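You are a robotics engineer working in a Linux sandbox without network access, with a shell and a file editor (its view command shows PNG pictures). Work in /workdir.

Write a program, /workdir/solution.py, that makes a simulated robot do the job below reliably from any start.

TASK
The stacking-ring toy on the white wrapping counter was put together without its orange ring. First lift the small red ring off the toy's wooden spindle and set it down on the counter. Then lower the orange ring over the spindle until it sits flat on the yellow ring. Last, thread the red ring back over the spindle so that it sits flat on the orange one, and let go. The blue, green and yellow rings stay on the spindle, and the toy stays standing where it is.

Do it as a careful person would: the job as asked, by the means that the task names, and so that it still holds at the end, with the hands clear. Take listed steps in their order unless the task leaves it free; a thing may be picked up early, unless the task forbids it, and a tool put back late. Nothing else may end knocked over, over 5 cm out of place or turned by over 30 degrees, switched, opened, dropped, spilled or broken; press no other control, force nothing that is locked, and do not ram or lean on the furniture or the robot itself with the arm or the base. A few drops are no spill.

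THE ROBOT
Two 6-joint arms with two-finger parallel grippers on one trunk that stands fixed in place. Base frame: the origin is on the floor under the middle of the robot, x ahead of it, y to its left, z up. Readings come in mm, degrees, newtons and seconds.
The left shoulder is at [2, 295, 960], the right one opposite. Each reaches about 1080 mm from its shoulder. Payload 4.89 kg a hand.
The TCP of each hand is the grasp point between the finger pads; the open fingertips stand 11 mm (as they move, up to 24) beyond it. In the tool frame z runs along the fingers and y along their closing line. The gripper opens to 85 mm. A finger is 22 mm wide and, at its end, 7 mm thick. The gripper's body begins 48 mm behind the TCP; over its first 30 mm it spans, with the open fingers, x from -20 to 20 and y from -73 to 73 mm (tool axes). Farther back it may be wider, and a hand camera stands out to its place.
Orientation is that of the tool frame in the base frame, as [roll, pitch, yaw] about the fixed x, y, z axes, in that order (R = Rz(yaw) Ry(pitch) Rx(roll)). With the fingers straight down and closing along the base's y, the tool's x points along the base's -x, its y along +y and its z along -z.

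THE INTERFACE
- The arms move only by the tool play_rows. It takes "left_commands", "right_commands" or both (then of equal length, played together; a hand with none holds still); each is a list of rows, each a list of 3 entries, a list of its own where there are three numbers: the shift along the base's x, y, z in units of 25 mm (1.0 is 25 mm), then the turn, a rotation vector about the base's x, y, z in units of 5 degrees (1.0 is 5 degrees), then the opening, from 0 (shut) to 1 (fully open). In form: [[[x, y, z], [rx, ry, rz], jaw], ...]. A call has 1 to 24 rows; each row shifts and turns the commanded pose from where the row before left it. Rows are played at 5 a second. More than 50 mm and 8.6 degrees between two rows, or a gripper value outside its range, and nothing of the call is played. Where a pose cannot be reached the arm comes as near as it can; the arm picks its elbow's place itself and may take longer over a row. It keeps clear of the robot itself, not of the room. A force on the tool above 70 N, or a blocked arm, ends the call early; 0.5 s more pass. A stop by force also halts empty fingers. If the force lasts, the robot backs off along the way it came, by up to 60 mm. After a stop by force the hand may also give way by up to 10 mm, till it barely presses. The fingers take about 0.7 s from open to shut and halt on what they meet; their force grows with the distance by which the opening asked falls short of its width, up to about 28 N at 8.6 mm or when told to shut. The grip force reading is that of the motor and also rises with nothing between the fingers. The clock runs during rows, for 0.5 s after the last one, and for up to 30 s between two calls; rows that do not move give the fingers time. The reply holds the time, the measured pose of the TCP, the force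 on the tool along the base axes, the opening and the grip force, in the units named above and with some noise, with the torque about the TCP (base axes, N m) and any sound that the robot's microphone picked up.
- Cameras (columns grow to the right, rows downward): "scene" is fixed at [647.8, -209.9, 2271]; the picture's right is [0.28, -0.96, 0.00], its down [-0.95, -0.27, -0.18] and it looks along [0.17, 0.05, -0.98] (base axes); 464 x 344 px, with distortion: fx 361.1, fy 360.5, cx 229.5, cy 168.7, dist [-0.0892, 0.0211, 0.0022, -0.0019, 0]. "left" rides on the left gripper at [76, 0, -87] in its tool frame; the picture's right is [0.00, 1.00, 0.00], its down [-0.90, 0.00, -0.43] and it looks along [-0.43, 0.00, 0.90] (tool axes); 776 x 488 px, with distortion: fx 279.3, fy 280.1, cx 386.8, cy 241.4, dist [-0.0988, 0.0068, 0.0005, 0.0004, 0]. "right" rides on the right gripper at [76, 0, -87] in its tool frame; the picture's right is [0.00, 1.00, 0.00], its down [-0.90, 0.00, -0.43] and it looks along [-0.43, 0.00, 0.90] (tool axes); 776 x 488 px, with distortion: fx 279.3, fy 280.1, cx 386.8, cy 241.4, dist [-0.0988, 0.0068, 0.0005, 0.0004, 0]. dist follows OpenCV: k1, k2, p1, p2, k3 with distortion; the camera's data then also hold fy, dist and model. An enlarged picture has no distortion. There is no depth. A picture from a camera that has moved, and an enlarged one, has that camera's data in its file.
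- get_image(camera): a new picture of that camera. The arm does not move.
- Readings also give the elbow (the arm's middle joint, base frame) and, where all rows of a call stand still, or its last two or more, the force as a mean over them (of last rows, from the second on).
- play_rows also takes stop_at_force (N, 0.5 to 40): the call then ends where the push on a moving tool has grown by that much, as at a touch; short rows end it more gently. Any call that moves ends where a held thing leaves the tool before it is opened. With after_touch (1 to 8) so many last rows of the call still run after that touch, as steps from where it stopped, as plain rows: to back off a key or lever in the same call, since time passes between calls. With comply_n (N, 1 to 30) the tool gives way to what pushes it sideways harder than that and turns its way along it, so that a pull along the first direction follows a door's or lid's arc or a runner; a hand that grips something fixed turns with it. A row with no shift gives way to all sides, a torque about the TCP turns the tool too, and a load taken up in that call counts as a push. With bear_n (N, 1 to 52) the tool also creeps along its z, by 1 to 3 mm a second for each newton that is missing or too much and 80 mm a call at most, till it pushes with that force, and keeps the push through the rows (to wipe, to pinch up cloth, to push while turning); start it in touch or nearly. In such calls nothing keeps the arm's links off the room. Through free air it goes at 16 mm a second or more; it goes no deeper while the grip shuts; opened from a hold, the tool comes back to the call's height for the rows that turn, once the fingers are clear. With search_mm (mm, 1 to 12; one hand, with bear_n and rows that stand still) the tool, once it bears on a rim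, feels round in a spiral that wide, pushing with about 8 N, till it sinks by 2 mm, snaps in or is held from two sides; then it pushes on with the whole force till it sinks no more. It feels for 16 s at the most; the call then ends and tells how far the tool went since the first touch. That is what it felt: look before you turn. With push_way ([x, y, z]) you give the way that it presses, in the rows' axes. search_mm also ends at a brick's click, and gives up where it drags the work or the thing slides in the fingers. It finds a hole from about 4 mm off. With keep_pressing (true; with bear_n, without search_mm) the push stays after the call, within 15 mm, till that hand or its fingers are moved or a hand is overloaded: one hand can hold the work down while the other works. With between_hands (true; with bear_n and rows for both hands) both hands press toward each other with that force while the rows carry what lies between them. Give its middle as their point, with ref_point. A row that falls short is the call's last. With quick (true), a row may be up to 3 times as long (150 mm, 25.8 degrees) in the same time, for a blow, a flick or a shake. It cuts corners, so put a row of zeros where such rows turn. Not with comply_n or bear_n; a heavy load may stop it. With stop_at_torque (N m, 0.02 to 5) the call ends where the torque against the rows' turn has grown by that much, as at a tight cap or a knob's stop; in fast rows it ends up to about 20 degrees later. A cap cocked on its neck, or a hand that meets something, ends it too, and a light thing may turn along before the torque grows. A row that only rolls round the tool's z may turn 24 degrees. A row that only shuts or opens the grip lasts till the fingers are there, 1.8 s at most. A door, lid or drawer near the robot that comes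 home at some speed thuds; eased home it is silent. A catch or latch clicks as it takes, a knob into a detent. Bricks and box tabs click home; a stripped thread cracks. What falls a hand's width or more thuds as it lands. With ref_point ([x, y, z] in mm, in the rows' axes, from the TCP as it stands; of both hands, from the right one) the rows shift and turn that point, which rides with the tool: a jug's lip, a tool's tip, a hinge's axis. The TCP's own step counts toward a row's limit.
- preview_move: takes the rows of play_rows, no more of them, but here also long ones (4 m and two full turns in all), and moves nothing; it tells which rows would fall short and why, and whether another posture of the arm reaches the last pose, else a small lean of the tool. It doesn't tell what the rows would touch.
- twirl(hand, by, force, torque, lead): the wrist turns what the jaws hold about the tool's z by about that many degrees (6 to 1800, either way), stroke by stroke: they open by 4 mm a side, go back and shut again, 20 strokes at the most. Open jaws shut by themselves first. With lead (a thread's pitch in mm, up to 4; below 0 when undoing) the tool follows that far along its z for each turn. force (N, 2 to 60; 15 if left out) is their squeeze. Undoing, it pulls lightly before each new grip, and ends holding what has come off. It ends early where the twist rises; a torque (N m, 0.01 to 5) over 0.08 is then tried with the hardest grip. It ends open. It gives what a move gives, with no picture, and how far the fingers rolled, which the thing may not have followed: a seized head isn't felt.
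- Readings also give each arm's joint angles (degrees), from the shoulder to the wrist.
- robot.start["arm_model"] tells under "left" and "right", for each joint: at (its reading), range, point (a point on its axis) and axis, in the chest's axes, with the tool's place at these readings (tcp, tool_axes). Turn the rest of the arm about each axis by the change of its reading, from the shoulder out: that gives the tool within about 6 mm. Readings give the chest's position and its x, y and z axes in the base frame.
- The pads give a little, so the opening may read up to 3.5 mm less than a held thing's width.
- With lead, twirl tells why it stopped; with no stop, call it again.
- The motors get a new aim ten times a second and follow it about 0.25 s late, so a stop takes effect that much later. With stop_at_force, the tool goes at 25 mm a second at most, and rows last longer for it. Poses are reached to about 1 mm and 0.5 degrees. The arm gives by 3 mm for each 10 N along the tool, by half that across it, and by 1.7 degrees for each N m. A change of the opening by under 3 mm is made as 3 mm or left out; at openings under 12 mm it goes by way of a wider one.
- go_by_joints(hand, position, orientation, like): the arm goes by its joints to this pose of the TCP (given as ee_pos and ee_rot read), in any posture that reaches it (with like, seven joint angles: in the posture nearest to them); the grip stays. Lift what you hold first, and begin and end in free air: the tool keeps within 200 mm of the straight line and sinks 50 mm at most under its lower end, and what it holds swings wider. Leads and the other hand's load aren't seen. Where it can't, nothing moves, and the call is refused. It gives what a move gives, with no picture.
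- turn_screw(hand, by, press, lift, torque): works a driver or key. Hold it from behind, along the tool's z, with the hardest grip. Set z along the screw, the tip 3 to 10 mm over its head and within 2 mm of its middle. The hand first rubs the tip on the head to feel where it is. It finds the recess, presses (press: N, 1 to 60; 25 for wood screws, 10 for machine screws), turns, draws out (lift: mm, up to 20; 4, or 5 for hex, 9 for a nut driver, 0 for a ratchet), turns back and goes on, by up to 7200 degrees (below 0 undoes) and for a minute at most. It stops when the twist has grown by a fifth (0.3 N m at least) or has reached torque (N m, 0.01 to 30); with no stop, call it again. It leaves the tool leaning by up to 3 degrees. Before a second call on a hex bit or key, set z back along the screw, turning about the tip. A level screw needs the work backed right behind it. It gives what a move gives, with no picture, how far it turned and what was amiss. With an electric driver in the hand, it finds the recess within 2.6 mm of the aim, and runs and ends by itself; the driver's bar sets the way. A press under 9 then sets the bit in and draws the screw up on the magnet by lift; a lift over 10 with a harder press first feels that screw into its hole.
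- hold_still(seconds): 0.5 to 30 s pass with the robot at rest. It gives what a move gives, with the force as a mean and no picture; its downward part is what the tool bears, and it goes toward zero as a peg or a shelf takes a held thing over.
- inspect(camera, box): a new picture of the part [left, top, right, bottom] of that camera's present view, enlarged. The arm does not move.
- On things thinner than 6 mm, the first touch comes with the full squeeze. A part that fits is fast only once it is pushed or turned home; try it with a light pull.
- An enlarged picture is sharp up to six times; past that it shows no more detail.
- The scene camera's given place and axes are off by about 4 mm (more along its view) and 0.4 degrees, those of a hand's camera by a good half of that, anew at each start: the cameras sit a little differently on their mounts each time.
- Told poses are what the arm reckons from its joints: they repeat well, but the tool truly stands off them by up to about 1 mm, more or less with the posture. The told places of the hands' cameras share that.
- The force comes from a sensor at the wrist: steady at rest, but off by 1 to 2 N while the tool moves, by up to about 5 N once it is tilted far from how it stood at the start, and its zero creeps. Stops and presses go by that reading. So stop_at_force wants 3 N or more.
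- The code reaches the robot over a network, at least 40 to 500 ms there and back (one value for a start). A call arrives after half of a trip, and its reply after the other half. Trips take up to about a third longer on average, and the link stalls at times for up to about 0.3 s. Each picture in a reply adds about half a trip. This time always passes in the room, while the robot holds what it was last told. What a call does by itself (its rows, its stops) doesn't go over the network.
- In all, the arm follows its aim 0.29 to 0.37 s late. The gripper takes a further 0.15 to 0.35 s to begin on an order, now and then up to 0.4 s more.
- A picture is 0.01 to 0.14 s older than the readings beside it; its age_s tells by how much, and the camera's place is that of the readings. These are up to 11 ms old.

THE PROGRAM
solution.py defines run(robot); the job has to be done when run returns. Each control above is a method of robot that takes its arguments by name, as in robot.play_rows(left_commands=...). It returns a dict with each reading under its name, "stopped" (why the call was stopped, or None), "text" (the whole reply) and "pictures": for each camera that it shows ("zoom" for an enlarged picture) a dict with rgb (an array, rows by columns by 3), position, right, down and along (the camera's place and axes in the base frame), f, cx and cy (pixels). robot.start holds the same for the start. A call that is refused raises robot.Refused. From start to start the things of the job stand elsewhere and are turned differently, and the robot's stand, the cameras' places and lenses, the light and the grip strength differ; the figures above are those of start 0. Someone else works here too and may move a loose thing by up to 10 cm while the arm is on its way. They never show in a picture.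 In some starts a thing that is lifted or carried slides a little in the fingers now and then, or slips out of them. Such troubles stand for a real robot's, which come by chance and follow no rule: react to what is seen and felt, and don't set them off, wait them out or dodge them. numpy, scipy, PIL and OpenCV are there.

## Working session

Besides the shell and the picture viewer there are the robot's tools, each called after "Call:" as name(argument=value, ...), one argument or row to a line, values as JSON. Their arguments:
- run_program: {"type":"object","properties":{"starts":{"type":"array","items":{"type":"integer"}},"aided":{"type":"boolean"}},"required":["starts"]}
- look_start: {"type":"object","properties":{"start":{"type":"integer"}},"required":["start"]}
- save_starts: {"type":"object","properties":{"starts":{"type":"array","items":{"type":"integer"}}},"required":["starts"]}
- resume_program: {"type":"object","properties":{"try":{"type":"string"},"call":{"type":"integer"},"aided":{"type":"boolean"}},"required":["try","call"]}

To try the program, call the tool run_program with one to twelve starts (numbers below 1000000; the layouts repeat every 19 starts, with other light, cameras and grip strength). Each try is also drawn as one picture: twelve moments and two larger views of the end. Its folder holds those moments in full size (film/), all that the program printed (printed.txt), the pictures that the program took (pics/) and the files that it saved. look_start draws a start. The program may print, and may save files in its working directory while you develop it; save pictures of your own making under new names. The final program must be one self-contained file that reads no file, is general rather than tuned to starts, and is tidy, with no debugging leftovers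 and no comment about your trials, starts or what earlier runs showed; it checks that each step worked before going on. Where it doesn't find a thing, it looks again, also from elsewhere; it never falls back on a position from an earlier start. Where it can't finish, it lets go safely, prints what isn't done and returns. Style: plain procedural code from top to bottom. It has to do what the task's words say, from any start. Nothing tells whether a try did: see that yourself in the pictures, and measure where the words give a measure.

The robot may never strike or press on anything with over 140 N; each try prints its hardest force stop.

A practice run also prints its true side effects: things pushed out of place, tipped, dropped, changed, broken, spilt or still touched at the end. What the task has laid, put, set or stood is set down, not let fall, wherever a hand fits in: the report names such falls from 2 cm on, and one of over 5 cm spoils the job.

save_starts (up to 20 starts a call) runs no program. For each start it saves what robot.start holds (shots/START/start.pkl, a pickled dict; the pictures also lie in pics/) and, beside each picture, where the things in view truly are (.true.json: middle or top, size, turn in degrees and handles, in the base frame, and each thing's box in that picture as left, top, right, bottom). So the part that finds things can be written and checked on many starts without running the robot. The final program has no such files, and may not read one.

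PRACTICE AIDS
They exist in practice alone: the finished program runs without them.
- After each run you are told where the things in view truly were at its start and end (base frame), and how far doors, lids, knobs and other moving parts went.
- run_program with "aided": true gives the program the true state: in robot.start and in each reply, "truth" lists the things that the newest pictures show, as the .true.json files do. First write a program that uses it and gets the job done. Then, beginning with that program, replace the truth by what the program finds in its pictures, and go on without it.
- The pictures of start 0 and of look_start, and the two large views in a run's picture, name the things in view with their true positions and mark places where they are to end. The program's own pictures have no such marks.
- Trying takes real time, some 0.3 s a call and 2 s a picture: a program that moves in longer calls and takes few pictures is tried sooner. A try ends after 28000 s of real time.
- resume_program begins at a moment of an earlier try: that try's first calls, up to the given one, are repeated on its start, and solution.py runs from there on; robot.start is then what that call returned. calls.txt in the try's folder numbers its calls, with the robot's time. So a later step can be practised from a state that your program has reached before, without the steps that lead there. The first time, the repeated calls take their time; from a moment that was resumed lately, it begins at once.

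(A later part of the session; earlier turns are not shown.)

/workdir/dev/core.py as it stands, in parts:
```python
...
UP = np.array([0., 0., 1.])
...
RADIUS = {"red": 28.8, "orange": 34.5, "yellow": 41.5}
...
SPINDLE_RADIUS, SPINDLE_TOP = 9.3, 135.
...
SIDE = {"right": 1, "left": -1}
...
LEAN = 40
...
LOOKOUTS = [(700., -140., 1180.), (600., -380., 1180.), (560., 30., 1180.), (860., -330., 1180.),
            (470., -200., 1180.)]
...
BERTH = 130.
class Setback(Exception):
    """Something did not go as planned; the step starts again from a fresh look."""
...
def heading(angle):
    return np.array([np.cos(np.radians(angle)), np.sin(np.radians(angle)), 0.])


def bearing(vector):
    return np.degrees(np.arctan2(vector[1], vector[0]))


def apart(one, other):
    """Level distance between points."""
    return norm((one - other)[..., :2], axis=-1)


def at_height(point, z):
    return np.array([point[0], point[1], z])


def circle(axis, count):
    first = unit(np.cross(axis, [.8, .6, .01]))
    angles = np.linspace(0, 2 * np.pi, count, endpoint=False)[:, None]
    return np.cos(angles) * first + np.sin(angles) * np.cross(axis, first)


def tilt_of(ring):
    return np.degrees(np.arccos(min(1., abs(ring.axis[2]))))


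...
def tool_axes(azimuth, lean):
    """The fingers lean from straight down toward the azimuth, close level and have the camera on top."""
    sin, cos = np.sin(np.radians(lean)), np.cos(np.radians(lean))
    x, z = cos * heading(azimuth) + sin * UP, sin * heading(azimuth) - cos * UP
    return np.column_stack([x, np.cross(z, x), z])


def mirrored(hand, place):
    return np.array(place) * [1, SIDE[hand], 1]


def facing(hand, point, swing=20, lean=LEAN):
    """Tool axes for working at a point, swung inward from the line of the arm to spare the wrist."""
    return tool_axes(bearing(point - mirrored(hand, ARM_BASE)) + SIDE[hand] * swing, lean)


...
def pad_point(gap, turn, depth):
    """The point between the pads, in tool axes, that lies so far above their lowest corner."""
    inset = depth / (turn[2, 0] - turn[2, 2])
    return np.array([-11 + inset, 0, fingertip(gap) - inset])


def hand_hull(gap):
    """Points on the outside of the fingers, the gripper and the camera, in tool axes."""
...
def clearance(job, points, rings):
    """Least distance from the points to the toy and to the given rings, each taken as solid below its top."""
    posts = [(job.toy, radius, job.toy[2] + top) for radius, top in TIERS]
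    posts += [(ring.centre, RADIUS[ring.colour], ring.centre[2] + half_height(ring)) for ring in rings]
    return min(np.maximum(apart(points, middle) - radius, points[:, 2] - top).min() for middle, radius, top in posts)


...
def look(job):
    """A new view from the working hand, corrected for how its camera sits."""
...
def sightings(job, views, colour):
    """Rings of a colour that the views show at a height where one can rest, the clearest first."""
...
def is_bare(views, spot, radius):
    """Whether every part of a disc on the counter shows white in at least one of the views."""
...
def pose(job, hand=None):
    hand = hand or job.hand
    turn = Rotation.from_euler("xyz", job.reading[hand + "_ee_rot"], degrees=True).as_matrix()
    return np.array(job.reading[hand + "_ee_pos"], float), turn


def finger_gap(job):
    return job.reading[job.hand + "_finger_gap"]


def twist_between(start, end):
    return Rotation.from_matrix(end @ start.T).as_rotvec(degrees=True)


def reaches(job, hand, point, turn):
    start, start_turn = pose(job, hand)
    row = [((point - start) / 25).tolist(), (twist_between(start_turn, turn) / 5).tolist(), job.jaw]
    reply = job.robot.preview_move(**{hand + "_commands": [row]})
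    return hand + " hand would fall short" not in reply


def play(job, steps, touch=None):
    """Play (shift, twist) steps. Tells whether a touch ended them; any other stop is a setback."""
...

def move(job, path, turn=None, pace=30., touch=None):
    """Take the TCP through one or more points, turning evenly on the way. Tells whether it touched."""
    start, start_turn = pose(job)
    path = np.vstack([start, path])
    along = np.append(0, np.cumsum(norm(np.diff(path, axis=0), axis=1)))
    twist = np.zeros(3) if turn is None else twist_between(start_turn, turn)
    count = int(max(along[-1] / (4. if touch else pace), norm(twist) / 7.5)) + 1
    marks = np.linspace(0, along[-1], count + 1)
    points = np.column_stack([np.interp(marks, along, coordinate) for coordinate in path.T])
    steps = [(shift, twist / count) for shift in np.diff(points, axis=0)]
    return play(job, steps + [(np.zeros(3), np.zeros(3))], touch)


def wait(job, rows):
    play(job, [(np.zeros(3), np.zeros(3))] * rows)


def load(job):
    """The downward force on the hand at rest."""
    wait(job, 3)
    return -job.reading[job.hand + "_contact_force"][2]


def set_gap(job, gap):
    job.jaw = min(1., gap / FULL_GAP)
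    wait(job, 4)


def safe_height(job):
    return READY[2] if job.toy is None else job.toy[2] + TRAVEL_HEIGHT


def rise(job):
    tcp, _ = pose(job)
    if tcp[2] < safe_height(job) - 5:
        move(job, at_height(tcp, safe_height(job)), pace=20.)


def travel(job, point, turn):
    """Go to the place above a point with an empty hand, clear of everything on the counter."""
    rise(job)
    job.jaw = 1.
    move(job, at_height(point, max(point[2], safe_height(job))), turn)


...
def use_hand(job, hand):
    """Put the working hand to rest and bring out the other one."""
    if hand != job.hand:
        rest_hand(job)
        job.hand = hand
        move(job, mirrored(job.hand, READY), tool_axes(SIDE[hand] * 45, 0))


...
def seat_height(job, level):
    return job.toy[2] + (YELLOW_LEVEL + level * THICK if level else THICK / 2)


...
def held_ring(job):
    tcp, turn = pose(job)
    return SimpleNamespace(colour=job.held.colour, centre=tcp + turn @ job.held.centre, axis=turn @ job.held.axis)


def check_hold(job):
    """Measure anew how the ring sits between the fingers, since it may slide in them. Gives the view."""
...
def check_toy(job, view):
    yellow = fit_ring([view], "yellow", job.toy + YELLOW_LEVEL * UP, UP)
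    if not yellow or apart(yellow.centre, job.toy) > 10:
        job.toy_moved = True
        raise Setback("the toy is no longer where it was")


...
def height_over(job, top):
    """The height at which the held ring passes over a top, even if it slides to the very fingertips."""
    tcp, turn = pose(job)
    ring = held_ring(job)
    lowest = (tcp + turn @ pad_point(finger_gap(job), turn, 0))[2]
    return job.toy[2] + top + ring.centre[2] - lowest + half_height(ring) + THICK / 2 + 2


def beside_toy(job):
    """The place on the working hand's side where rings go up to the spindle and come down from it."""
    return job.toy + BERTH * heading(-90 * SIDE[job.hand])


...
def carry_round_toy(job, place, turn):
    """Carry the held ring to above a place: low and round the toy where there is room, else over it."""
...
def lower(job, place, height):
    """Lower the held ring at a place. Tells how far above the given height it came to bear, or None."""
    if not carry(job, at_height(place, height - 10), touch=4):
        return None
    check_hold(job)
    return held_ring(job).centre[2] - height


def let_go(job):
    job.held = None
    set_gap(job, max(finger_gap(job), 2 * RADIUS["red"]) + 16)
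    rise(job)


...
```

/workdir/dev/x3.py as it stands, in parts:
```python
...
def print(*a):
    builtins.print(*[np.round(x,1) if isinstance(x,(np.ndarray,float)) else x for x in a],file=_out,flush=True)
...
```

```bash
cd /workdir && cat -n dev/core.py | sed -n 420,830p
```

```text
   420	                travel(job, place, turn)
   421	                break
   422	            place = place - 50 * heading(bearing(turn[:, 2]))
   423	        views.append(look(job))
   424	    return views
   425	
   426	
   427	def lookout_views(job):
   428	    for place in LOOKOUTS:
   429	        place = mirrored(job.hand, place)
   430	        travel(job, place, facing(job.hand, place))
   431	        yield look(job)
   432	
   433	
   434	def toy_guesses(job):
   435	    if job.toy is not None:
   436	        yield job.toy
   437	        job.toy = None
   438	    for view in lookout_views(job):
   439	        for yellow in sightings(job, [view], "yellow")[:2]:
   440	            job.toy = yellow.centre - YELLOW_LEVEL * UP
   441	            yield job.toy
   442	            job.toy = None
   443	
   444	
   445	def find_toy(job):
   446	    """Measure the foot of the spindle with the working hand's camera. Tells whether it was found."""
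   447	    for guess in toy_guesses(job):
   448	        for spread in (45, 25):
   449	            views = look_round(job, guess, spread)
   450	            yellow = fit_ring(views, "yellow", guess + YELLOW_LEVEL * UP, UP)
   451	            foot = fit_spindle(views, yellow.centre - YELLOW_LEVEL * UP) if yellow else None
   452	            if foot is not None:
   453	                job.toy, job.toy_views, job.toy_hand = foot, views, job.hand
   454	                return True
   455	    return False
   456	
   457	
   458	def hand_for(job, point):
   459	    return "left" if point[1] > job.toy[1] + 110 else "right"
   460	
   461	
   462	def ring_guesses(job, colour):
   463	    for view in job.toy_views:
   464	        yield from sightings(job, [view], colour)[:2]
   465	    for hand in sorted(SIDE, key=lambda hand: hand != job.hand):
   466	        for place in LOOKOUTS:
   467	            use_hand(job, hand)
   468	            place = mirrored(job.hand, place)
   469	            travel(job, place, facing(hand, place))
   470	            yield from sightings(job, [look(job)], colour)[:2]
   471	
   472	
   473	def find_ring(job, colour):
   474	    """The ring as two close views show it, and any other loose ring near it."""
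   475	    for ring in sightings(job, job.toy_views, colour):
   476	        if apart(ring.centre, job.toy) < 60:
   477	            return ring, []
   478	    for guess in ring_guesses(job, colour):
   479	        use_hand(job, hand_for(job, guess.centre))
   480	        for spread in (45, 80):
   481	            views = look_round(job, guess.centre, spread)
   482	            for ring in sightings(job, views, colour)[:1]:
   483	                other = "orange" if colour == "red" else "red"
   484	                return ring, sightings(job, views, other)[:1] or sightings(job, views[:1], other)[:1]
   485	    return None, []
   486	
   487	
   488	def is_level(ring):
   489	    return tilt_of(ring) < 14
   490	
   491	
   492	def is_threaded(job, ring):
   493	    return apart(ring.centre, job.toy) < 9 and ring.centre[2] < job.toy[2] + SPINDLE_TOP and tilt_of(ring) < 30
   494	
   495	
   496	def seat_height(job, level):
   497	    return job.toy[2] + (YELLOW_LEVEL + level * THICK if level else THICK / 2)
   498	
   499	
   500	def in_place(job, ring, level):
   501	    return (is_level(ring) and abs(ring.centre[2] - seat_height(job, level)) < 6
   502	            and is_threaded(job, ring) == (level > 0))
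   503	
   504	
   505	# ---------------------------------------------------------------- handling
   506	
   507	def choose_posture(job, points, gap, depth, rings, axis=None):
   508	    """A hand and tool axes that bring the pads to all the points without meeting anything, or None.
   509	
   510	    With an axis, the fingers also have to close square to it.
   511	    """
   512	    choices = []
   513	    for hand in SIDE:
   514	        for lean, lean_cost in ((LEAN, 0), (50, 60), (25, 70), (10, 80)):
   515	            for swing in range(10, 95, 10):
   516	                turn = facing(hand, points[0], swing, lean)
   517	                tcps = [point - turn @ pad_point(0 if axis is None else gap - 16, turn, depth) for point in points]
   518	                room = min(clearance(job, tcp + hand_hull(gap) @ turn.T, rings) for tcp in tcps)
   519	                skew = 0 if axis is None else abs(turn[:, 1] @ axis)
   520	                cost = lean_cost + abs(swing - 20) / 2 + 40 * (hand != job.hand) + 200 * skew - 5 * min(room, 12)
   521	                cost += 100 * sum(norm(twist_between(turn, blocked)) < 18 for blocked in job.blocked)
   522	                if room > 2 and skew < .25:
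   523	                    choices.append((cost, hand, turn, tcps))
   524	    for _, hand, turn, tcps in sorted(choices, key=lambda choice: choice[0]):
   525	        if all(reaches(job, hand, at_height(tcp, safe_height(job)), turn) for tcp in tcps):
   526	            return hand, turn
   527	    return None
   528	
   529	
   530	def shift_ring(job, ring, rings):
   531	    """With shut fingers, tip over a ring that stands on edge, or draw one into the open by its hole."""
   532	    on_edge = tilt_of(ring) > 55
   533	    ways = [sign * unit(at_height(ring.axis, 0)) for sign in (-1, 1)] if on_edge else list(circle(UP, 12))
   534	    open_place = job.toy + 1.3 * BERTH * heading(-80 * SIDE[job.hand])
   535	
   536	    def promise(way):
   537	        room = min(clearance(job, ring.centre + length * way + RADIUS[ring.colour] * circle(UP, 16), rings)
   538	                   for length in (25, 60))
   539	        return min(room, 20) - apart(ring.centre + 60 * way, open_place) / 6
   540	
   541	    for way in sorted(ways, key=promise, reverse=True)[:5]:
   542	        start = ring.centre + (.55 * RADIUS[ring.colour] * UP - 36 * way if on_edge else 0)
   543	        posture = choose_posture(job, [start, start + 60 * way], 0, 0, rings)
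   544	        if posture:
   545	            hand, turn = posture
   546	            use_hand(job, hand)
   547	            tcp = start - turn @ pad_point(0, turn, 0)
   548	            travel(job, tcp, turn)
   549	            set_gap(job, 0)
   550	            move(job, tcp + 45 * UP, turn)
   551	            lift = 1.5 if move(job, tcp, turn, touch=3) else 0
   552	            move(job, pose(job)[0] + lift * UP)
   553	            move(job, pose(job)[0] + 60 * way, touch=6)
   554	            rise(job)
   555	            return
   556	    raise Setback(f"neither hand can get at the {ring.colour} ring")
   557	
   558	
   559	def take(job, ring, turn):
   560	    """Go down round the ring, looking at it on the way, and shut the fingers on it."""
   561	    width = 2 * RADIUS[ring.colour]
   562	    pad = pad_point(width, turn, 9.)
   563	    centre, axis = ring.centre, UP if is_level(ring) else ring.axis
   564	    travel(job, centre - turn @ pad, turn)
   565	    job.jaw = min(1., (width + 16) / FULL_GAP)
   566	    for height in (60, 28, 0):
   567	        target = centre - turn @ pad + height * UP
   568	        if move(job, target, turn, pace=20., touch=None if height else 4) and pose(job)[0][2] > target[2] + 3:
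   569	            job.blocked.append(turn)
   570	            raise Setback("the fingers met something on the way down")
   571	        seen = fit_ring([look(job)], ring.colour, centre, axis)
   572	        if not seen or apart(seen.centre, centre) > (12 if height else 4):
   573	            raise Setback(f"the {ring.colour} ring is no longer where it was")
   574	        centre = seen.centre
   575	        if height == 28:
   576	            job.unloaded = load(job)
   577	    set_gap(job, 0)
   578	    wait(job, 2)
   579	    if abs(finger_gap(job) - width) > 6:
   580	        raise Setback(f"the fingers did not get hold of the {ring.colour} ring")
   581	    job.held = SimpleNamespace(colour=ring.colour, centre=pad, axis=turn.T @ axis)
   582	    check_hold(job)
   583	
   584	
   585	def held_ring(job):
   586	    tcp, turn = pose(job)
   587	    return SimpleNamespace(colour=job.held.colour, centre=tcp + turn @ job.held.centre, axis=turn @ job.held.axis)
   588	
   589	
   590	def check_hold(job):
   591	    """Measure anew how the ring sits between the fingers, since it may slide in them. Gives the view."""
   592	    view, ring = look(job), held_ring(job)
   593	    seen = fit_ring([view], ring.colour, ring.centre, ring.axis)
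   594	    if not seen or norm(seen.centre - ring.centre) > 22:
   595	        wait(job, 1)
   596	        raise Setback(f"the {ring.colour} ring sits badly in the fingers")
   597	    tcp, turn = pose(job)
   598	    job.held.centre = turn.T @ (seen.centre - tcp)
   599	    return view
   600	
   601	
   602	def check_toy(job, view):
   603	    yellow = fit_ring([view], "yellow", job.toy + YELLOW_LEVEL * UP, UP)
   604	    if not yellow or apart(yellow.centre, job.toy) > 10:
   605	        job.toy_moved = True
   606	        raise Setback("the toy is no longer where it was")
   607	
   608	
   609	def carry(job, path, turn=None, touch=None):
   610	    """Like move, but for the middle of the held ring."""
   611	    offset = (pose(job)[1] if turn is None else turn) @ job.held.centre
   612	    return move(job, np.array(path) - offset, turn, pace=22., touch=touch)
   613	
   614	
   615	def height_over(job, top):
   616	    """The height at which the held ring passes over a top, even if it slides to the very fingertips."""
   617	    tcp, turn = pose(job)
   618	    ring = held_ring(job)
   619	    lowest = (tcp + turn @ pad_point(finger_gap(job), turn, 0))[2]
   620	    return job.toy[2] + top + ring.centre[2] - lowest + half_height(ring) + THICK / 2 + 2
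   621	
   622	
   623	def beside_toy(job):
   624	    """The place on the working hand's side where rings go up to the spindle and come down from it."""
   625	    return job.toy + BERTH * heading(-90 * SIDE[job.hand])
   626	
   627	
   628	def lift_from_toy(job):
   629	    """Lift the held ring off the toy and take it to the side."""
   630	    ring = held_ring(job)
   631	    line = job.toy if is_threaded(job, ring) else ring.centre
   632	    path = [at_height(line, ring.centre[2] + 6),
   633	            at_height(line, max(height_over(job, SPINDLE_TOP), ring.centre[2] + 8))]
   634	    caught = carry(job, path, touch=5)
   635	    extra = load(job) - job.unloaded
   636	    print("  load", extra)
   637	    if caught:
   638	        raise Setback(f"the {ring.colour} ring catches on the toy")
   639	    check_hold(job)
   640	    carry(job, at_height(beside_toy(job), held_ring(job).centre[2]), facing(job.hand, job.toy))
   641	    check_toy(job, check_hold(job))
   642	
   643	
   644	def carry_round_toy(job, place, turn):
   645	    """Carry the held ring to above a place: low and round the toy where there is room, else over it."""
   646	    if apart(held_ring(job).centre, job.toy) < 60:
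   647	        lift_from_toy(job)
   648	    ring, start_turn = held_ring(job), pose(job)[1]
   649	    first = bearing(ring.centre - job.toy)
   650	    sweep = (bearing(place - job.toy) - first + 180) % 360 - 180
   651	    path = [job.toy + BERTH * heading(first + part * sweep) for part in np.linspace(0, 1, 9)] + [place]
   652	    height = height_over(job, 18)
   653	    hull = hand_hull(finger_gap(job)) - job.held.centre
   654	    if min(clearance(job, at_height(point, height) + hull @ axes.T, [])
   655	           for point in path for axes in (start_turn, turn)) < 8:
   656	        height, path = height_over(job, SPINDLE_TOP + 10), [place]
   657	    if carry(job, at_height(ring.centre, height), touch=5 if ring.centre[2] > height else None):
   658	        raise Setback(f"something is in the way of the {ring.colour} ring")
   659	    carry(job, [at_height(point, height) for point in path], turn)
   660	
   661	
   662	def lower(job, place, height):
   663	    """Lower the held ring at a place. Tells how far above the given height it came to bear, or None."""
   664	    if not carry(job, at_height(place, height - 10), touch=4):
   665	        return None
   666	    check_hold(job)
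   667	    return held_ring(job).centre[2] - height
   668	
   669	
   670	def let_go(job):
   671	    job.held = None
   672	    set_gap(job, max(finger_gap(job), 2 * RADIUS["red"]) + 16)
   673	    rise(job)
   674	
   675	
   676	def free_spots(job):
   677	    """Bare places on the counter near the toy that the working hand can get to, the handiest first."""
   678	    for distance in (140, 190):
   679	        for angle in (40, 55, 125, 70, 145, 90, 110):
   680	            spot = job.toy + distance * heading(-angle * SIDE[job.hand])
   681	            turn = facing(job.hand, spot)
   682	            if is_bare(job.toy_views, spot, 55) and reaches(job, job.hand, at_height(spot, safe_height(job)), turn):
   683	                yield spot, turn
   684	
   685	
   686	def set_down(job):
   687	    """Lower the held ring onto a free place and let go. Tells whether it lay flat on the counter by then."""
   688	    for spot, turn in free_spots(job):
   689	        carry_round_toy(job, spot, turn)
   690	        above = lower(job, spot, seat_height(job, 0))
   691	        if above is not None:
   692	            let_go(job)
   693	            return above < 6
   694	    raise Setback("there is no free place on the counter")
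   695	
   696	
   697	def thread(job, level):
   698	    """Bring the held ring over the spindle, lower it until the ring beneath bears it, and let go."""
   699	    if not is_threaded(job, held_ring(job)):
   700	        turn = facing(job.hand, job.toy)
   701	        carry_round_toy(job, beside_toy(job), turn)
   702	        carry(job, at_height(beside_toy(job), height_over(job, SPINDLE_TOP)), turn)
   703	        check_toy(job, check_hold(job))
   704	        carry(job, at_height(job.toy, height_over(job, SPINDLE_TOP)), turn)
   705	    for _ in range(3):
   706	        if held_ring(job).centre[2] < job.toy[2] + SPINDLE_TOP + THICK / 2 + 3:
   707	            carry(job, held_ring(job).centre + 15 * UP, touch=5)
   708	        check_hold(job)
   709	        carry(job, at_height(job.toy, held_ring(job).centre[2]))
   710	        above = lower(job, job.toy, seat_height(job, level))
   711	        if above is not None and above < 6:
   712	            let_go(job)
   713	            return
   714	    raise Setback(f"the {job.held.colour} ring does not come to rest where it should")
   715	
   716	
   717	def bring_ring(job, ring, others, level):
   718	    """One try at getting a ring to its level. Tells whether it was laid there."""
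   719	    if is_threaded(job, ring):
   720	        posture = job.hand, facing(job.hand, job.toy)
   721	    elif tilt_of(ring) > 55 and apart(ring.centre, job.toy) > 60:
   722	        posture = None
   723	    else:
   724	        posture = choose_posture(job, [ring.centre], 2 * RADIUS[ring.colour] + 16, 9., others,
   725	                                 UP if is_level(ring) else ring.axis)
   726	    if posture is None:
   727	        shift_ring(job, ring, others)
   728	        return False
   729	    hand, turn = posture
   730	    use_hand(job, hand)
   731	    if job.toy_hand != hand and not find_toy(job):
   732	        return False
   733	    take(job, ring, turn)
   734	    held_level = abs(facing(hand, job.toy)[2] @ job.held.axis) > .995
   735	    if level and held_level:
   736	        thread(job, level)
   737	        return True
   738	    return set_down(job) and not level
   739	
   740	
   741	def recover(job):
   742	    """Leave the hand empty and clear. A held ring goes to a free place, or failing that straight down."""
   743	    if job.held and not job.toy_moved:
   744	        try:
   745	            set_down(job)
   746	        except Setback as setback:
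   747	            print("Setback:", setback)
   748	    try:
   749	        if job.held:
   750	            carry(job, at_height(held_ring(job).centre, job.toy[2]), touch=4)
   751	    except Setback as setback:
   752	        print("Setback:", setback)
   753	    job.toy_moved = False
   754	    let_go(job)
   755	
   756	
   757	def do_step(job, colour, level):
   758	    """Bring a ring to its level and see that it is there. Tells whether that worked."""
   759	    laid, searches = False, 0
   760	    for _ in range(TRIES):
   761	        try:
   762	            ring, others = find_ring(job, colour) if find_toy(job) else (None, [])
   763	            if ring is None:
   764	                searches += 1
   765	                if searches == SEARCHES:
   766	                    print(f"The toy or the {colour} ring is nowhere to be seen.")
   767	                    return False
   768	                continue
   769	            if laid and in_place(job, ring, level):
   770	                return True
   771	            laid = False
   772	            laid = bring_ring(job, ring, others, level)
   773	        except Setback as setback:
   774	            print("Setback:", setback)
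   775	            recover(job)
   776	    return False
   777	
   778	
   779	def new_job(robot):
   780	    return SimpleNamespace(robot=robot, reading=robot.start, hand="left", jaw=1., held=None, blocked=[],
   781	                           toy=None, toy_views=[], toy_hand=None, toy_moved=False, unloaded=0.,
   782	                           shift={hand: np.zeros(3) for hand in SIDE}, trust={hand: .6 for hand in SIDE})
   783	
   784	
   785	def run(robot):
   786	    job = new_job(robot)
   787	    undone = list(STEPS)
   788	    try:
   789	        use_hand(job, "right")
   790	        while undone and do_step(job, *undone[0][:2]):
   791	            undone.pop(0)
   792	        rest_hand(job)
   793	    except Setback as setback:
   794	        print("Stopped:", setback)
   795	    if undone:
   796	        print("Not done:", "; ".join(words for _, _, words in undone))
   797	    else:
   798	        print("Done: the orange ring sits on the yellow one and the red ring on top.")
```

```bash
cd /workdir && cat dev/x3.py && cat dev/mk.py && cat dev/rd.sh && ls runs
```

```text
import builtins, traceback, zlib
_out=None
def print(*a):
    builtins.print(*[np.round(x,1) if isinstance(x,(np.ndarray,float)) else x for x in a],file=_out,flush=True)
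np.set_printoptions(suppress=True)
_T={}
def _tr(job,c):
    for t in job.reading.get('truth',[]): _T[t['name']]=t
    t=_T.get(c+' ring'); return f"{c}* {t['centre']} {t.get('tilt')}" if t else None
_move,_bring,_shift,_take,_lift,_find=move,bring_ring,shift_ring,take,lift_from_toy,find_ring
DROP=.5
def move(job,path,turn=None,pace=30.,touch=None):
    if job.held and not touch and job.drops<job.most:
        start=pose(job)[0]; end=np.atleast_2d(path)[-1]; off=held_ring(job).centre-start
        d0,d1=apart(start+off,job.toy),apart(end+off,job.toy)
        if min(d0,d1)<10 and max(d0,d1)>100 and job.rng.random()<DROP:
            d=job.rng.uniform(4,80); mid=start+(end-start)*(d-d0)/(d1-d0); job.drops+=1
            n=int(norm(mid-start)/22)+1; gap=finger_gap(job); c=job.held.colour
            rows=[[((mid-start)/n/25).tolist(),[0,0,0],0]]*n+[[(unit(end-start)*5/25).tolist(),[0,0,0],(gap+8)/85]]*2+[[[0,0,0],[0,0,0],(gap+8)/85]]*4
            job.reading=job.robot.play_rows(**{job.hand+'_commands':rows}); job.held=None
            print('DROP',c,round(d)); raise Setback('injected')
    return _move(job,path,turn,pace,touch)
def find_ring(job,colour):
    ring,others=_find(job,colour)
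    if ring: print(job.reading['clock'],job.hand,'see',colour,ring.centre,round(tilt_of(ring)),round(ring.score,2),'rel',(ring.centre-job.toy).round(),'others',len(others),_tr(job,colour))
    else: print('unseen',colour,_tr(job,colour))
    return ring,others
def shift_ring(job,ring,rings):
    print('  shift'); _shift(job,ring,rings)
def take(job,ring,turn):
    if not is_threaded(job,ring): print('  take',job.hand,round(bearing(turn[:,2])),round(np.degrees(np.arcsin(turn[2,0]))))
    _take(job,ring,turn)
def run(robot):
    global _out; _out=open('out.txt','w')
    job = new_job(robot); job.drops=0; job.most=12; job.rng=np.random.default_rng(zlib.crc32(robot.start['pictures']['right']['rgb'].tobytes())+SEED)
    try:
        use_hand(job,'right')
        for colour,level in [('red',0),('orange',1),('red',2),('red',0),('orange',0),('orange',1),('red',2),('red',0),('red',2)]:
            ok=do_step(job,colour,level); print('STEP',colour,level,ok,_T.get('stacking rings',{}).get('centre'))
            if not ok: break
        rest_hand(job)
    except Exception: print(traceback.format_exc())
SEED=1
import sys
src=open(sys.argv[1]).read(); extra=open(sys.argv[2]).read()
open('/workdir/solution.py','w').write(src+'\n\n'+extra)
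for d in /workdir/runs/$1_*; do echo "== $d"; grep -v "Setback: injected" $d/out.txt | grep -v "^  load" | awk '{ if ($0 ~ / see /) {if (prev ~ /DROP|shift|Setback|unseen/ || $0 ~ /XXX/ || pend) print; pend=0} else if ($0 ~ /take/) { if (last) print } else if ($0 !~ /STEP.*True/) print; last=($0 ~ / see / && prev ~ /DROP|shift|Setback/); prev=$0 }' | sed 's/  */ /g; s/\.0//g' | cut -c1-170; tail -1 $d/out.txt; done
002_start0
003_start1
003_start10
003_start15
003_start16
003_start17
003_start2
003_start3
003_start4
003_start5
003_start6
003_start7
003_start9
004_start17
004_start7
005_start1
005_start17
005_start7
006_start10
006_start11
006_start12
006_start13
006_start15
006_start18
006_start5
006_start8
007_start0
007_start1
007_start2
007_start7
008_start1
009_start1
009_start10
009_start15
009_start17
009_start6
009_start9
010_start19
010_start20
010_start21
010_start22
010_start23
010_start24
010_start25
010_start26
010_start27
010_start28
010_start29
010_start30
011_start1
011_start17
011_start20
011_start21
011_start22
011_start30
012_start3
012_start4
012_start5
012_start8
```

```bash
cd /workdir && ls shots | tr '\n' ' '; python - <<'E'
import json,glob,numpy as np
for s in range(19):
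    fs=glob.glob(f'shots/{s}/**/*scene*.true.json',recursive=True)
    if not fs: continue
    d=json.load(open(fs[0]))
    if isinstance(d,dict): d=d.get('things',d)
    if s==0: print([ (t['name'],t.get('size')) for t in d])
    T={t['name']:t for t in d}
    toy=T.get('stacking rings')
    if not toy: print(s,'no toy',list(T)); continue
    c=np.array(toy.get('centre',toy.get('top')))
    out=[]
    for n,t in T.items():
        p=np.array(t.get('centre',t.get('top',[0,0,0])))
        r=(p-c)[:2]
        if 20<np.hypot(*r)<300: out.append(f"{n[:10]} {np.hypot(*r):.0f}@{np.degrees(np.arctan2(r[1],r[0])):.0f}")
    print(s,c[:2].round(),out)
E
```

```text
0 1 10 11 12 13 14 15 16 17 18 2 3 4 5 6 7 8 9 [('red ring', [58.0, 55.0, 22.0]), ('wrapping counter', [1120.0, 520.0]), ('orange ring', [70.0, 67.0, 22.0]), ('stacking rings', [115.0, 115.0, 135.0]), ('gift card', [127.0, 76.0, 0.0])]
0 [910.   0.] ['wrapping c 112@-27', 'orange rin 160@-170']
1 [810.   0.] ['wrapping c 112@-27', 'orange rin 176@-157']
2 [910. -50.] ['wrapping c 112@-27', 'orange rin 195@141']
3 [910. -50.] ['wrapping c 112@-27', 'orange rin 169@149']
4 [910. -50.] ['wrapping c 112@-27', 'orange rin 190@-150']
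5 [810. -50.] ['wrapping c 112@-27', 'orange rin 117@-175']
6 [910. -50.] ['wrapping c 112@-27', 'orange rin 220@134']
7 [810.   0.] ['wrapping c 112@-27', 'orange rin 163@-144']
8 [860.   0.] ['wrapping c 112@-27', 'orange rin 149@169']
9 [ 860. -100.] ['wrapping c 112@-27', 'orange rin 217@138']
10 [810. -50.] ['wrapping c 112@-27', 'orange rin 138@-120']
11 [860. -50.] ['wrapping c 112@-27', 'orange rin 123@171']
12 [860.   0.] ['wrapping c 112@-27', 'orange rin 149@157']
13 [810. -50.] ['wrapping c 112@-27', 'orange rin 177@-150']
14 [860.   0.] ['wrapping c 112@-27', 'orange rin 133@149']
15 [810.   0.] ['wrapping c 112@-27', 'orange rin 170@-173']
16 [910.   0.] ['wrapping c 112@-27']
17 [860. -50.] ['wrapping c 112@-27', 'orange rin 180@-149']
18 [860.   0.] ['wrapping c 112@-27', 'orange rin 134@161']
```

```bash
cd /workdir && python - <<'E'
import glob,cv2,numpy as np
ims=[]
for s in [0,3,5,9,10,16]:
    f=glob.glob(f'shots/{s}/pics/*scene.png')[0]
    im=cv2.imread(f); im=im[40:240,60:400]
    ims.append(cv2.resize(im,None,fx=1.6,fy=1.6,interpolation=cv2.INTER_CUBIC))
cv2.imwrite('m1.png',np.vstack([np.hstack(ims[i:i+2]) for i in (0,2,4)]))
E
```

```text
(no output)
```

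View /workdir/m1.png

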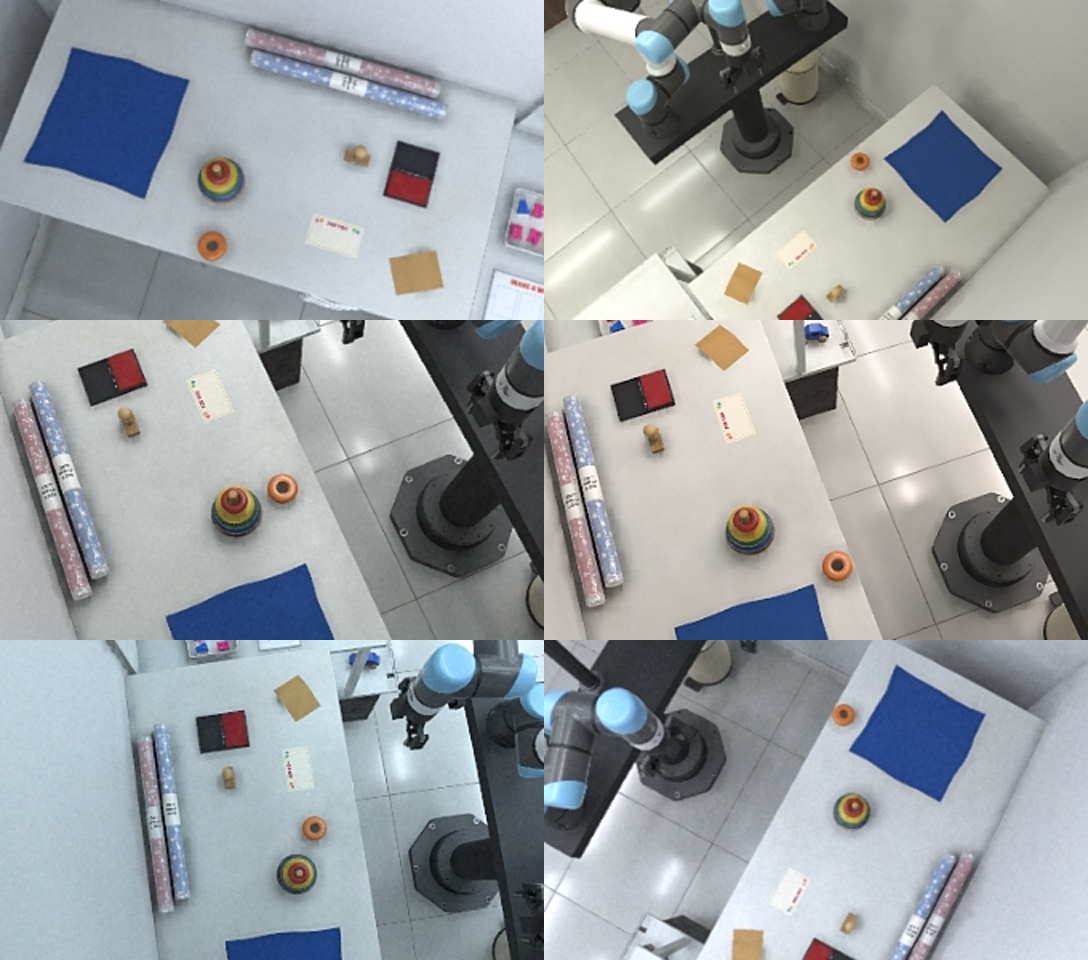

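```bash
cd /workdir && cp dev/core.py dev/core_v10.py && python - <<'E'
import re
p='dev/core.py'; s=open(p).read()
def rep(a,b):
    global s
    assert s.count(a)==1,(s.count(a),a)
    s=s.replace(a,b)
def func(name,new):
    global s
    m=re.search(r'^def '+name+r'\(.*?(?=^\n\n(def |# ---|class ))',s,re.S|re.M)
    s=s[:m.start()]+new.lstrip('\n')+s[m.end():]
rep('''def load(job):
    """The downward force on the hand at rest."""
    wait(job, 3)
    return -job.reading[job.hand + "_contact_force"][2]


''','')
rep('''        if height == 28:
            job.unloaded = load(job)
''','')
rep(" toy_moved=False, unloaded=0.,"," toy_moved=False,")
func('move','''
def move(job, path, turn=None, pace=30., touch=None):
    """Take the TCP through one or more points, turning evenly on the way. Tells whether it touched."""
    start, start_turn = pose(job)
    legs = np.diff(np.vstack([start, path]), axis=0)
    lengths = norm(legs, axis=1) + 1e-6
    twist = np.zeros(3) if turn is None else twist_between(start_turn, turn)
    steps = []
    for leg, length, share in zip(legs, lengths, lengths / lengths.sum()):
        count = int(max(length / (4. if touch else pace), share * norm(twist) / 7.5)) + 1
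        steps += [(leg / count, share * twist / count)] * count
    return play(job, steps + [(np.zeros(3), np.zeros(3))], touch)
''')
func('ring_guesses','''
def ring_guesses(job, colour):
    for view in job.toy_views:
        yield from sightings(job, [view], colour)[:2]
    for hand in sorted(SIDE, key=lambda hand: hand != job.hand):
        for view in lookout_views(job, hand):
            yield from sightings(job, [view], colour)[:2]
''')
func('lookout_views','''
def lookout_views(job, hand):
    for place in LOOKOUTS:
        use_hand(job, hand)
        place = mirrored(hand, place)
        travel(job, place, facing(hand, place))
        yield look(job)
''')
rep("for view in lookout_views(job):","for view in lookout_views(job, job.hand):")
func('choose_posture','''
def choose_posture(job, points, gap, depth, rings, axis=None):
    """A hand and tool axes that bring the pads to all the points without meeting anything, or None.

    With an axis, the fingers also have to close square to it. A ring on its edge is taken with upright
    fingers, so that it is tipped over when the hand leans to set it down.
    """
    leans, swings = ((LEAN, 0), (50, 60), (25, 70), (10, 80)), range(10, 95, 10)
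    if axis is not None and is_on_edge(axis):
        leans, swings = ((0, 0),), range(-70, 115, 10)
    choices = []
    for hand in SIDE:
        for lean, lean_cost in leans:
            for swing in swings:
                turn = facing(hand, points[0], swing, lean)
                tcps = [point - turn @ pad_point(0 if axis is None else gap - 16, turn, depth) for point in points]
                room = min(clearance(job, tcp + hand_hull(gap) @ turn.T, rings) for tcp in tcps)
                skew = 0 if axis is None else abs(turn[:, 1] @ axis)
                cost = lean_cost + abs(swing - 20) / 2 + 40 * (hand != job.hand) + 200 * skew - 5 * min(room, 12)
                cost += 100 * sum(norm(twist_between(turn, blocked)) < 18 for blocked in job.blocked)
                if room > 2 and skew < .25:
                    choices.append((cost, hand, turn, tcps))
    for _, hand, turn, tcps in sorted(choices, key=lambda choice: choice[0]):
        if all(reaches(job, hand, at_height(tcp, safe_height(job)), turn) for tcp in tcps):
            return hand, turn
    return None
''')
rep('''def is_threaded(job, ring):''','''def is_on_edge(axis):
    return abs(axis[2]) < .4


def is_threaded(job, ring):''')
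func('shift_ring','''
def shift_ring(job, ring, rings):
    """With shut fingers, draw a ring into the open by its hole, or by its top if it stands on edge."""
    open_place = job.toy + 1.3 * BERTH * heading(-80 * SIDE[job.hand])

    def promise(way):
        room = min(clearance(job, ring.centre + length * way + RADIUS[ring.colour] * circle(UP, 16), rings)
                   for length in (25, 60))
        return min(room, 20) - apart(ring.centre + 60 * way, open_place) / 6

    for way in sorted(circle(UP, 12), key=promise, reverse=True)[:5]:
        posture = choose_posture(job, [ring.centre, ring.centre + 60 * way], 0, 0, rings)
        if posture:
            hand, turn = posture
            use_hand(job, hand)
            tcp = ring.centre - turn @ pad_point(0, turn, 0)
            travel(job, tcp, turn)
            set_gap(job, 0)
            move(job, tcp + 50 * UP, turn)
            if move(job, tcp, turn, touch=3) and not is_on_edge(ring.axis):
                move(job, pose(job)[0] + 1.5 * UP)
            move(job, pose(job)[0] + 60 * way, touch=6)
            rise(job)
            return
    raise Setback(f"neither hand can get at the {ring.colour} ring")
''')
func('carry','''
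def carry(job, path, turn=None, touch=None):
    """Like move, but for the middle of the held ring."""
    offset = (pose(job)[1] if turn is None else turn) @ job.held.centre
    return move(job, np.array(path) - offset, turn, touch=touch)
''')
func('lift_from_toy','''
def lift_from_toy(job):
    """Feel the held ring up to the top of the spindle, then lift it off and take it to the side."""
    ring = held_ring(job)
    line = job.toy if is_threaded(job, ring) else ring.centre
    top = job.toy[2] + SPINDLE_TOP - 3
    for _ in range(3):
        height = held_ring(job).centre[2]
        if height < top - 8:
            if carry(job, [at_height(line, height + 6), at_height(line, top)], touch=5):
                raise Setback(f"the {ring.colour} ring catches on the toy")
            check_hold(job)
    above = at_height(line, max(height_over(job, SPINDLE_TOP), held_ring(job).centre[2] + 15))
    carry(job, [above, above, at_height(beside_toy(job), above[2])], facing(job.hand, job.toy))
    check_toy(job, check_hold(job))
''')
rep('''    if carry(job, at_height(ring.centre, height), touch=5 if ring.centre[2] > height else None):
''','''    free = ring.centre[2] < height or is_bare(job.toy_views, at_height(ring.centre, job.toy[2]), 55)
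    if carry(job, at_height(ring.centre, height), touch=None if free else 5):
''')
func('thread','''
def thread(job, level):
    """Bring the held ring over the spindle, lower it until the ring beneath bears it, and let go."""
    if not is_threaded(job, held_ring(job)):
        turn = facing(job.hand, job.toy)
        carry_round_toy(job, beside_toy(job), turn)
        carry(job, at_height(beside_toy(job), height_over(job, SPINDLE_TOP)), turn)
        check_toy(job, check_hold(job))
        carry(job, at_height(job.toy, height_over(job, SPINDLE_TOP)), turn)
    for _ in range(3):
        above = lower(job, job.toy, seat_height(job, level))
        if above is not None and above < 6:
            let_go(job)
            return
        carry(job, held_ring(job).centre + 15 * UP, touch=5)
        check_hold(job)
        carry(job, at_height(job.toy, held_ring(job).centre[2]))
    raise Setback(f"the {job.held.colour} ring does not come to rest where it should")
''')
rep('''    elif tilt_of(ring) > 55 and apart(ring.centre, job.toy) > 60:
        posture = None
''','')
rep('''    if job.held and not job.toy_moved:
        try:''','''    if job.held and not job.toy_moved and not is_threaded(job, held_ring(job)):
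        try:''')
open(p,'w').write(s)
E
python -m pyflakes dev/core.py 2>&1 | head; diff dev/core_v10.py dev/core.py | head -5; cat runs/012_start5/out.txt | tail -32 | cut -c1-170; grep -n "" runs/012_start5/calls.txt | awk 'NR%25==0' | cut -c1-100
```

```text
python3.13: No module named pyflakes
352,353c352,353
<     path = np.vstack([start, path])
<     along = np.append(0, np.cumsum(norm(np.diff(path, axis=0), axis=1)))
---
>     legs = np.diff(np.vstack([start, path]), axis=0)
Setback: injected
629.1 right see red [ 990.2 -184.   926.3] 89 0.7 rel [ 181. -135.   27.] others 1 red* [990.0, -186.0, 927.0] 90
  shift
657.9 right see red [ 978.8 -228.8  926.5] 89 0.7 rel [ 169. -180.   27.] others 1 red* [979.0, -230.0, 927.0] 90
  shift
687.1 right see red [ 964.  -270.4  925.6] 90 0.7 rel [ 154. -221.   27.] others 1 red* [964.0, -272.0, 927.0] 90
  shift
715.2 right see red [ 981.9 -224.5  926.4] 89 0.7 rel [ 172. -175.   27.] others 1 red* [982.0, -226.0, 927.0] 90
  shift
743.9 right see red [ 966.9 -267.   926. ] 89 0.7 rel [ 157. -218.   28.] others 1 red* [967.0, -268.0, 927.0] 90
  shift
771.9 right see red [ 981.5 -219.6  926.1] 89 0.7 rel [ 172. -170.   27.] others 1 red* [982.0, -221.0, 927.0] 90
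  shift
800.8 right see red [ 970.5 -264.5  926. ] 89 0.7 rel [ 160. -215.   27.] others 1 red* [970.0, -266.0, 927.0] 90
  shift
828.4 right see red [ 983.5 -217.1  927.1] 89 0.7 rel [ 174. -168.   28.] others 1 red* [984.0, -218.0, 927.0] 90
  shift
857.3 right see red [ 973.7 -260.1  926.1] 90 0.7 rel [ 164. -211.   27.] others 1 red* [974.0, -262.0, 927.0] 90
  shift
886.3 right see red [ 958.  -299.4  926.2] 87 0.7 rel [ 148. -250.   27.] others 1 red* [958.0, -301.0, 927.0] 90
  shift
913.6 right see red [ 957.9 -299.4  927. ] 84 0.7 rel [ 148. -250.   28.] others 1 red* [958.0, -301.0, 927.0] 90
  shift
940.8 right see red [ 957.6 -299.1  926.7] 85 0.7 rel [ 148. -250.   28.] others 1 red* [958.0, -301.0, 927.0] 90
  shift
968.1 right see red [ 957.7 -299.1  926.8] 84 0.7 rel [ 148. -250.   28.] others 1 red* [958.0, -301.0, 927.0] 90
  shift
995.2 right see red [ 958.1 -299.1  926.7] 84 0.7 rel [ 148. -250.   27.] others 1 red* [958.0, -301.0, 927.0] 90
  shift
1022.4 right see red [ 957.8 -299.3  926.7] 85 0.7 rel [ 148. -250.   27.] others 1 red* [958.0, -301.0, 927.0] 90
  shift
STEP red 2 False [810.0, -50.0, 967.0]
25:25 33.8 s get_image
50:50 68.0 s preview_move
75:75 98.7 s preview_move
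100:100 125.7 s play_rows
125:125 154.1 s play_rows
150:150 180.3 s get_image
175:175 211.8 s get_image
200:200 236.4 s play_rows
225:225 265.1 s play_rows
250:250 292.4 s get_image
275:275 324.5 s get_image
300:300 354.3 s preview_move
325:325 378.9 s play_rows
350:350 408.5 s play_rows
375:375 435.4 s preview_move
400:400 467.2 s play_rows
425:425 494.3 s play_rows
450:450 519.4 s play_rows
475:475 545.7 s get_image
500:500 577.8 s play_rows
525:525 600.7 s get_image
550:550 629.2 s get_image
575:575 663.9 s play_rows
600:600 702.3 s play_rows
625:625 736.8 s get_image
650:650 768.0 s preview_move
675:675 800.8 s play_rows
700:700 831.6 s play_rows
725:725 868.8 s play_rows
750:750 906.3 s play_rows
775:775 936.0 s get_image
800:800 965.8 s preview_move
825:825 995.9 s preview_move
850:850 1031.4 s play_rows
```

```bash
cd /workdir && sed -n 536,556p runs/012_start5/calls.txt | cut -c1-80; python - <<'E'
s=open('dev/x3.py').read()
s=s.replace("job.most=12","job.most=0").replace("[('red',0),('orange',1),('red',2),('red',0),('orange',0),('orange',1),('red',2),('red',0),('red',2)]","[('red',2)]")
open('dev/x4.py','w').write(s)
E
python dev/mk.py dev/core.py dev/x4.py
```

```text
536 616.6 s play_rows
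537 618.6 s play_rows
538 619.7 s play_rows
539 619.8 s preview_move
540 621.8 s play_rows
541 621.8 s get_image
542 621.9 s preview_move
543 624.5 s play_rows
544 624.6 s get_image
545 625.0 s preview_move
546 626.6 s play_rows
547 626.6 s get_image
548 626.7 s preview_move
549 629.1 s play_rows
550 629.2 s get_image
551 629.6 s preview_move
552 629.7 s preview_move
553 631.9 s play_rows
554 634.6 s play_rows
555 636.2 s play_rows
556 639.5 s play_rows
```

Call:
resume_program(
  try="012_start5",
  call=550,
  aided=true,
)

```text
start 5: the program ran to its end; ended at 955 s after 309 calls; force stops 0; side effects: ring toy red tipped; ring toy orange was dropped, not set down; ring toy red was dropped, not set down; picture: runs/013_start5/film.png
truly, at the start (base frame, mm): red ring middle [810.0, -50.0, 988.0], turned -90.0 degrees; wrapping counter top [910.0, -100.0, 900.0], turned -90.0 degrees; orange ring middle [694.0, -61.0, 911.0], turned 174.0 degrees; stacking rings middle [810.0, -50.0, 967.0], turned -90.0 degrees; gift card middle [760.0, -350.0, 900.0], turned -90.0 degrees; yellow ring middle [810.0, -50.0, 967.0], turned -90.0 degrees; green ring middle [810.0, -50.0, 945.0], turned -90.0 degrees
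truly, at the end (base frame, mm): red ring middle [810.0, -49.0, 1010.0], turned -64.0 degrees; wrapping counter top [910.0, -100.0, 900.0], turned -90.0 degrees; orange ring middle [811.0, -50.0, 988.0], turned -134.0 degrees; stacking rings middle [810.0, -50.0, 967.0], turned -90.0 degrees
truly, parts that move: top wrapping unit drawer slides from 0 (shut) to 475 (open) mm: 0 at the start, 0 to 0 on the way, 0 at the end; ink pad lid turns from 0 (shut) to 180 (open) degrees: 179.3 at the start, 179.3 to 179.3 on the way, 179.3 at the end; second wrapping unit drawer slides from 0 (shut) to 475 (open) mm: 0 at the start, 0 to 0 on the way, 0 at the end
```

```bash
cd /workdir && cat runs/013_start5/out.txt | cut -c1-170
```

```text
645.5 right see red [ 990.5 -184.6  925.9] 89 0.7 rel [ 181. -135.   27.] others 1 red* [990.0, -186.0, 927.0] 90
  shift
671.3 right see red [ 972.6 -181.9  925.9] 89 0.7 rel [ 163. -132.   27.] others 1 red* [973.0, -183.0, 927.0] 90
  shift
697.5 right see red [ 956.6 -179.4  926.9] 88 0.7 rel [ 147. -130.   28.] others 1 red* [957.0, -180.0, 927.0] 90
  shift
723.1 right see red [ 940.6 -177.7  926.5] 89 0.7 rel [ 131. -128.   28.] others 1 red* [941.0, -178.0, 927.0] 90
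  shift
749.4 right see red [ 929.4 -174.5  927.1] 89 0.7 rel [ 119. -125.   28.] others 1 red* [930.0, -175.0, 927.0] 90
  shift
775.3 right see red [ 929.1 -173.4  927.8] 90 0.7 rel [ 119. -124.   28.] others 1 red* [929.0, -173.0, 927.0] 90
  shift
801.0 right see red [ 911.6 -176.9  928. ] 88 0.7 rel [ 102. -127.   29.] others 1 red* [911.0, -177.0, 927.0] 90
  shift
826.6 right see red [ 893.3 -179.8  927. ] 90 0.7 rel [  83. -130.   28.] others 1 red* [894.0, -180.0, 927.0] 90
  shift
852.2 right see red [ 876.2 -185.8  927.6] 90 0.7 rel [  66. -136.   30.] others 1 red* [877.0, -186.0, 927.0] 90
  shift
877.4 right see red [ 859.2 -191.9  927.3] 90 0.7 rel [  49. -142.   28.] others 1 red* [860.0, -192.0, 927.0] 90
  take right 180 0
914.7 right see red [ 899.5 -145.1  911.2] 2 0.9 rel [ 89. -95.  12.] others 1 red* [899.0, -146.0, 911.0] 180
  take right 38 40
948.0 right see red [ 809.9  -49.2 1009. ] 4 1.0 rel [ -0.   1. 110.] others 0 red* [810.0, -49.0, 1010.0] 180
STEP red 2 True [810.0, -50.0, 967.0]
```

```bash
cd /workdir && cat > dev/ed.py <<'E'
import re
p='/workdir/dev/core.py'; s=open(p).read()
def rep(a,b):
    global s
    assert s.count(a)==1,(s.count(a),a)
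    s=s.replace(a,b)
def func(name,new):
    global s
    m=re.search(r'^def '+name+r'\(.*?(?=^\n\n(def |# ---|class )|\Z)',s,re.S|re.M)
    s=s[:m.start()]+new.lstrip('\n')+s[m.end():]
def save(): open(p,'w').write(s)
E
cd dev && python - <<'E'
from ed import *
rep("leans, swings = ((0, 0),), range(-70, 115, 10)","leans, swings = ((0, 0), (12, 30), (25, 60)), range(-70, 115, 10)")
rep("A ring on its edge is taken with upright\n    fingers, so that it is tipped over when the hand leans to set it down.","A ring on its edge is taken with steep\n    fingers, so that it tips over when the hand leans to set it down.")
rep("return move(job, np.array(path) - offset, turn, touch=touch)","return move(job, np.array(path) - offset, turn, pace=40., touch=touch)")
func('lift_from_toy','''
def way_off_toy(job):
    """Feel the held ring up to the top of the spindle. Gives the path on from there, to beside the toy."""
    line = job.toy if is_threaded(job, held_ring(job)) else held_ring(job).centre
    top = job.toy[2] + SPINDLE_TOP - 3
    for _ in range(3):
        height = held_ring(job).centre[2]
        if height < top - 8:
            if carry(job, [at_height(line, height + 6), at_height(line, top)], touch=5):
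                raise Setback(f"the {job.held.colour} ring catches on the toy")
            check_hold(job)
    above = at_height(line, max(height_over(job, SPINDLE_TOP), held_ring(job).centre[2] + 15))
    return [above, above, at_height(beside_toy(job), above[2])]
''')
func('carry_round_toy','''
def carry_round_toy(job, place, turn):
    """Carry the held ring to above a place: low and round the toy where there is room, else over it."""
    centre = held_ring(job).centre
    path = way_off_toy(job) if apart(centre, job.toy) < 60 else [centre]
    start = path[-1]
    first = bearing(start - job.toy)
    sweep = (bearing(place - job.toy) - first + 180) % 360 - 180
    arc = [job.toy + BERTH * heading(first + part * sweep) for part in np.linspace(0, 1, 2 + int(abs(sweep) / 20))]
    height = height_over(job, 18)
    hull = hand_hull(finger_gap(job)) - job.held.centre
    room = min(clearance(job, at_height(point, height) + hull @ axes.T, [])
               for point in arc + [place] for axes in (pose(job)[1], turn))
    if room < 8 or (start[2] > height and not is_bare(job.toy_views, at_height(start, job.toy[2]), 35)):
        arc, height = [], height_over(job, SPINDLE_TOP + 10)
    carry(job, path + [at_height(point, height) for point in [start, start] + arc + [place]], turn)
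''')
func('free_spots','''
def free_spots(job, lean):
    """Bare places on the counter near the toy that the working hand can get to, the handiest first."""
    for distance in (140, 190):
        for angle in (40, 55, 125, 70, 145, 90, 110):
            spot = job.toy + distance * heading(-angle * SIDE[job.hand])
            turn = facing(job.hand, spot, lean=lean)
            if is_bare(job.toy_views, spot, 55) and reaches(job, job.hand, at_height(spot, safe_height(job)), turn):
                yield spot, turn
''')
rep('''    for spot, turn in free_spots(job):
''','''    lean = max((LEAN, 55), key=lambda lean: levelness(job, lean))
    for spot, turn in free_spots(job, lean):
''')
rep('''def check_hold(job):''','''def levelness(job, lean):
    """The cosine of the held ring's tilt when the hand leans by so much."""
    return abs(tool_axes(0, lean)[2] @ job.held.axis)


def check_hold(job):''')
rep('''    held_level = abs(facing(hand, job.toy)[2] @ job.held.axis) > .995
    if level and held_level:
''','''    if level and levelness(job, LEAN) > .995:
''')
save()
E
cd .. && sed -i 's/_move,_bring,_shift,_take,_lift,_find=move,bring_ring,shift_ring,take,lift_from_toy,find_ring/_move,_bring,_shift,_take,_find=move,bring_ring,shift_ring,take,find_ring/' dev/x3.py dev/x4.py && python dev/mk.py dev/core.py dev/x4.py
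```

```text
(no output)
```

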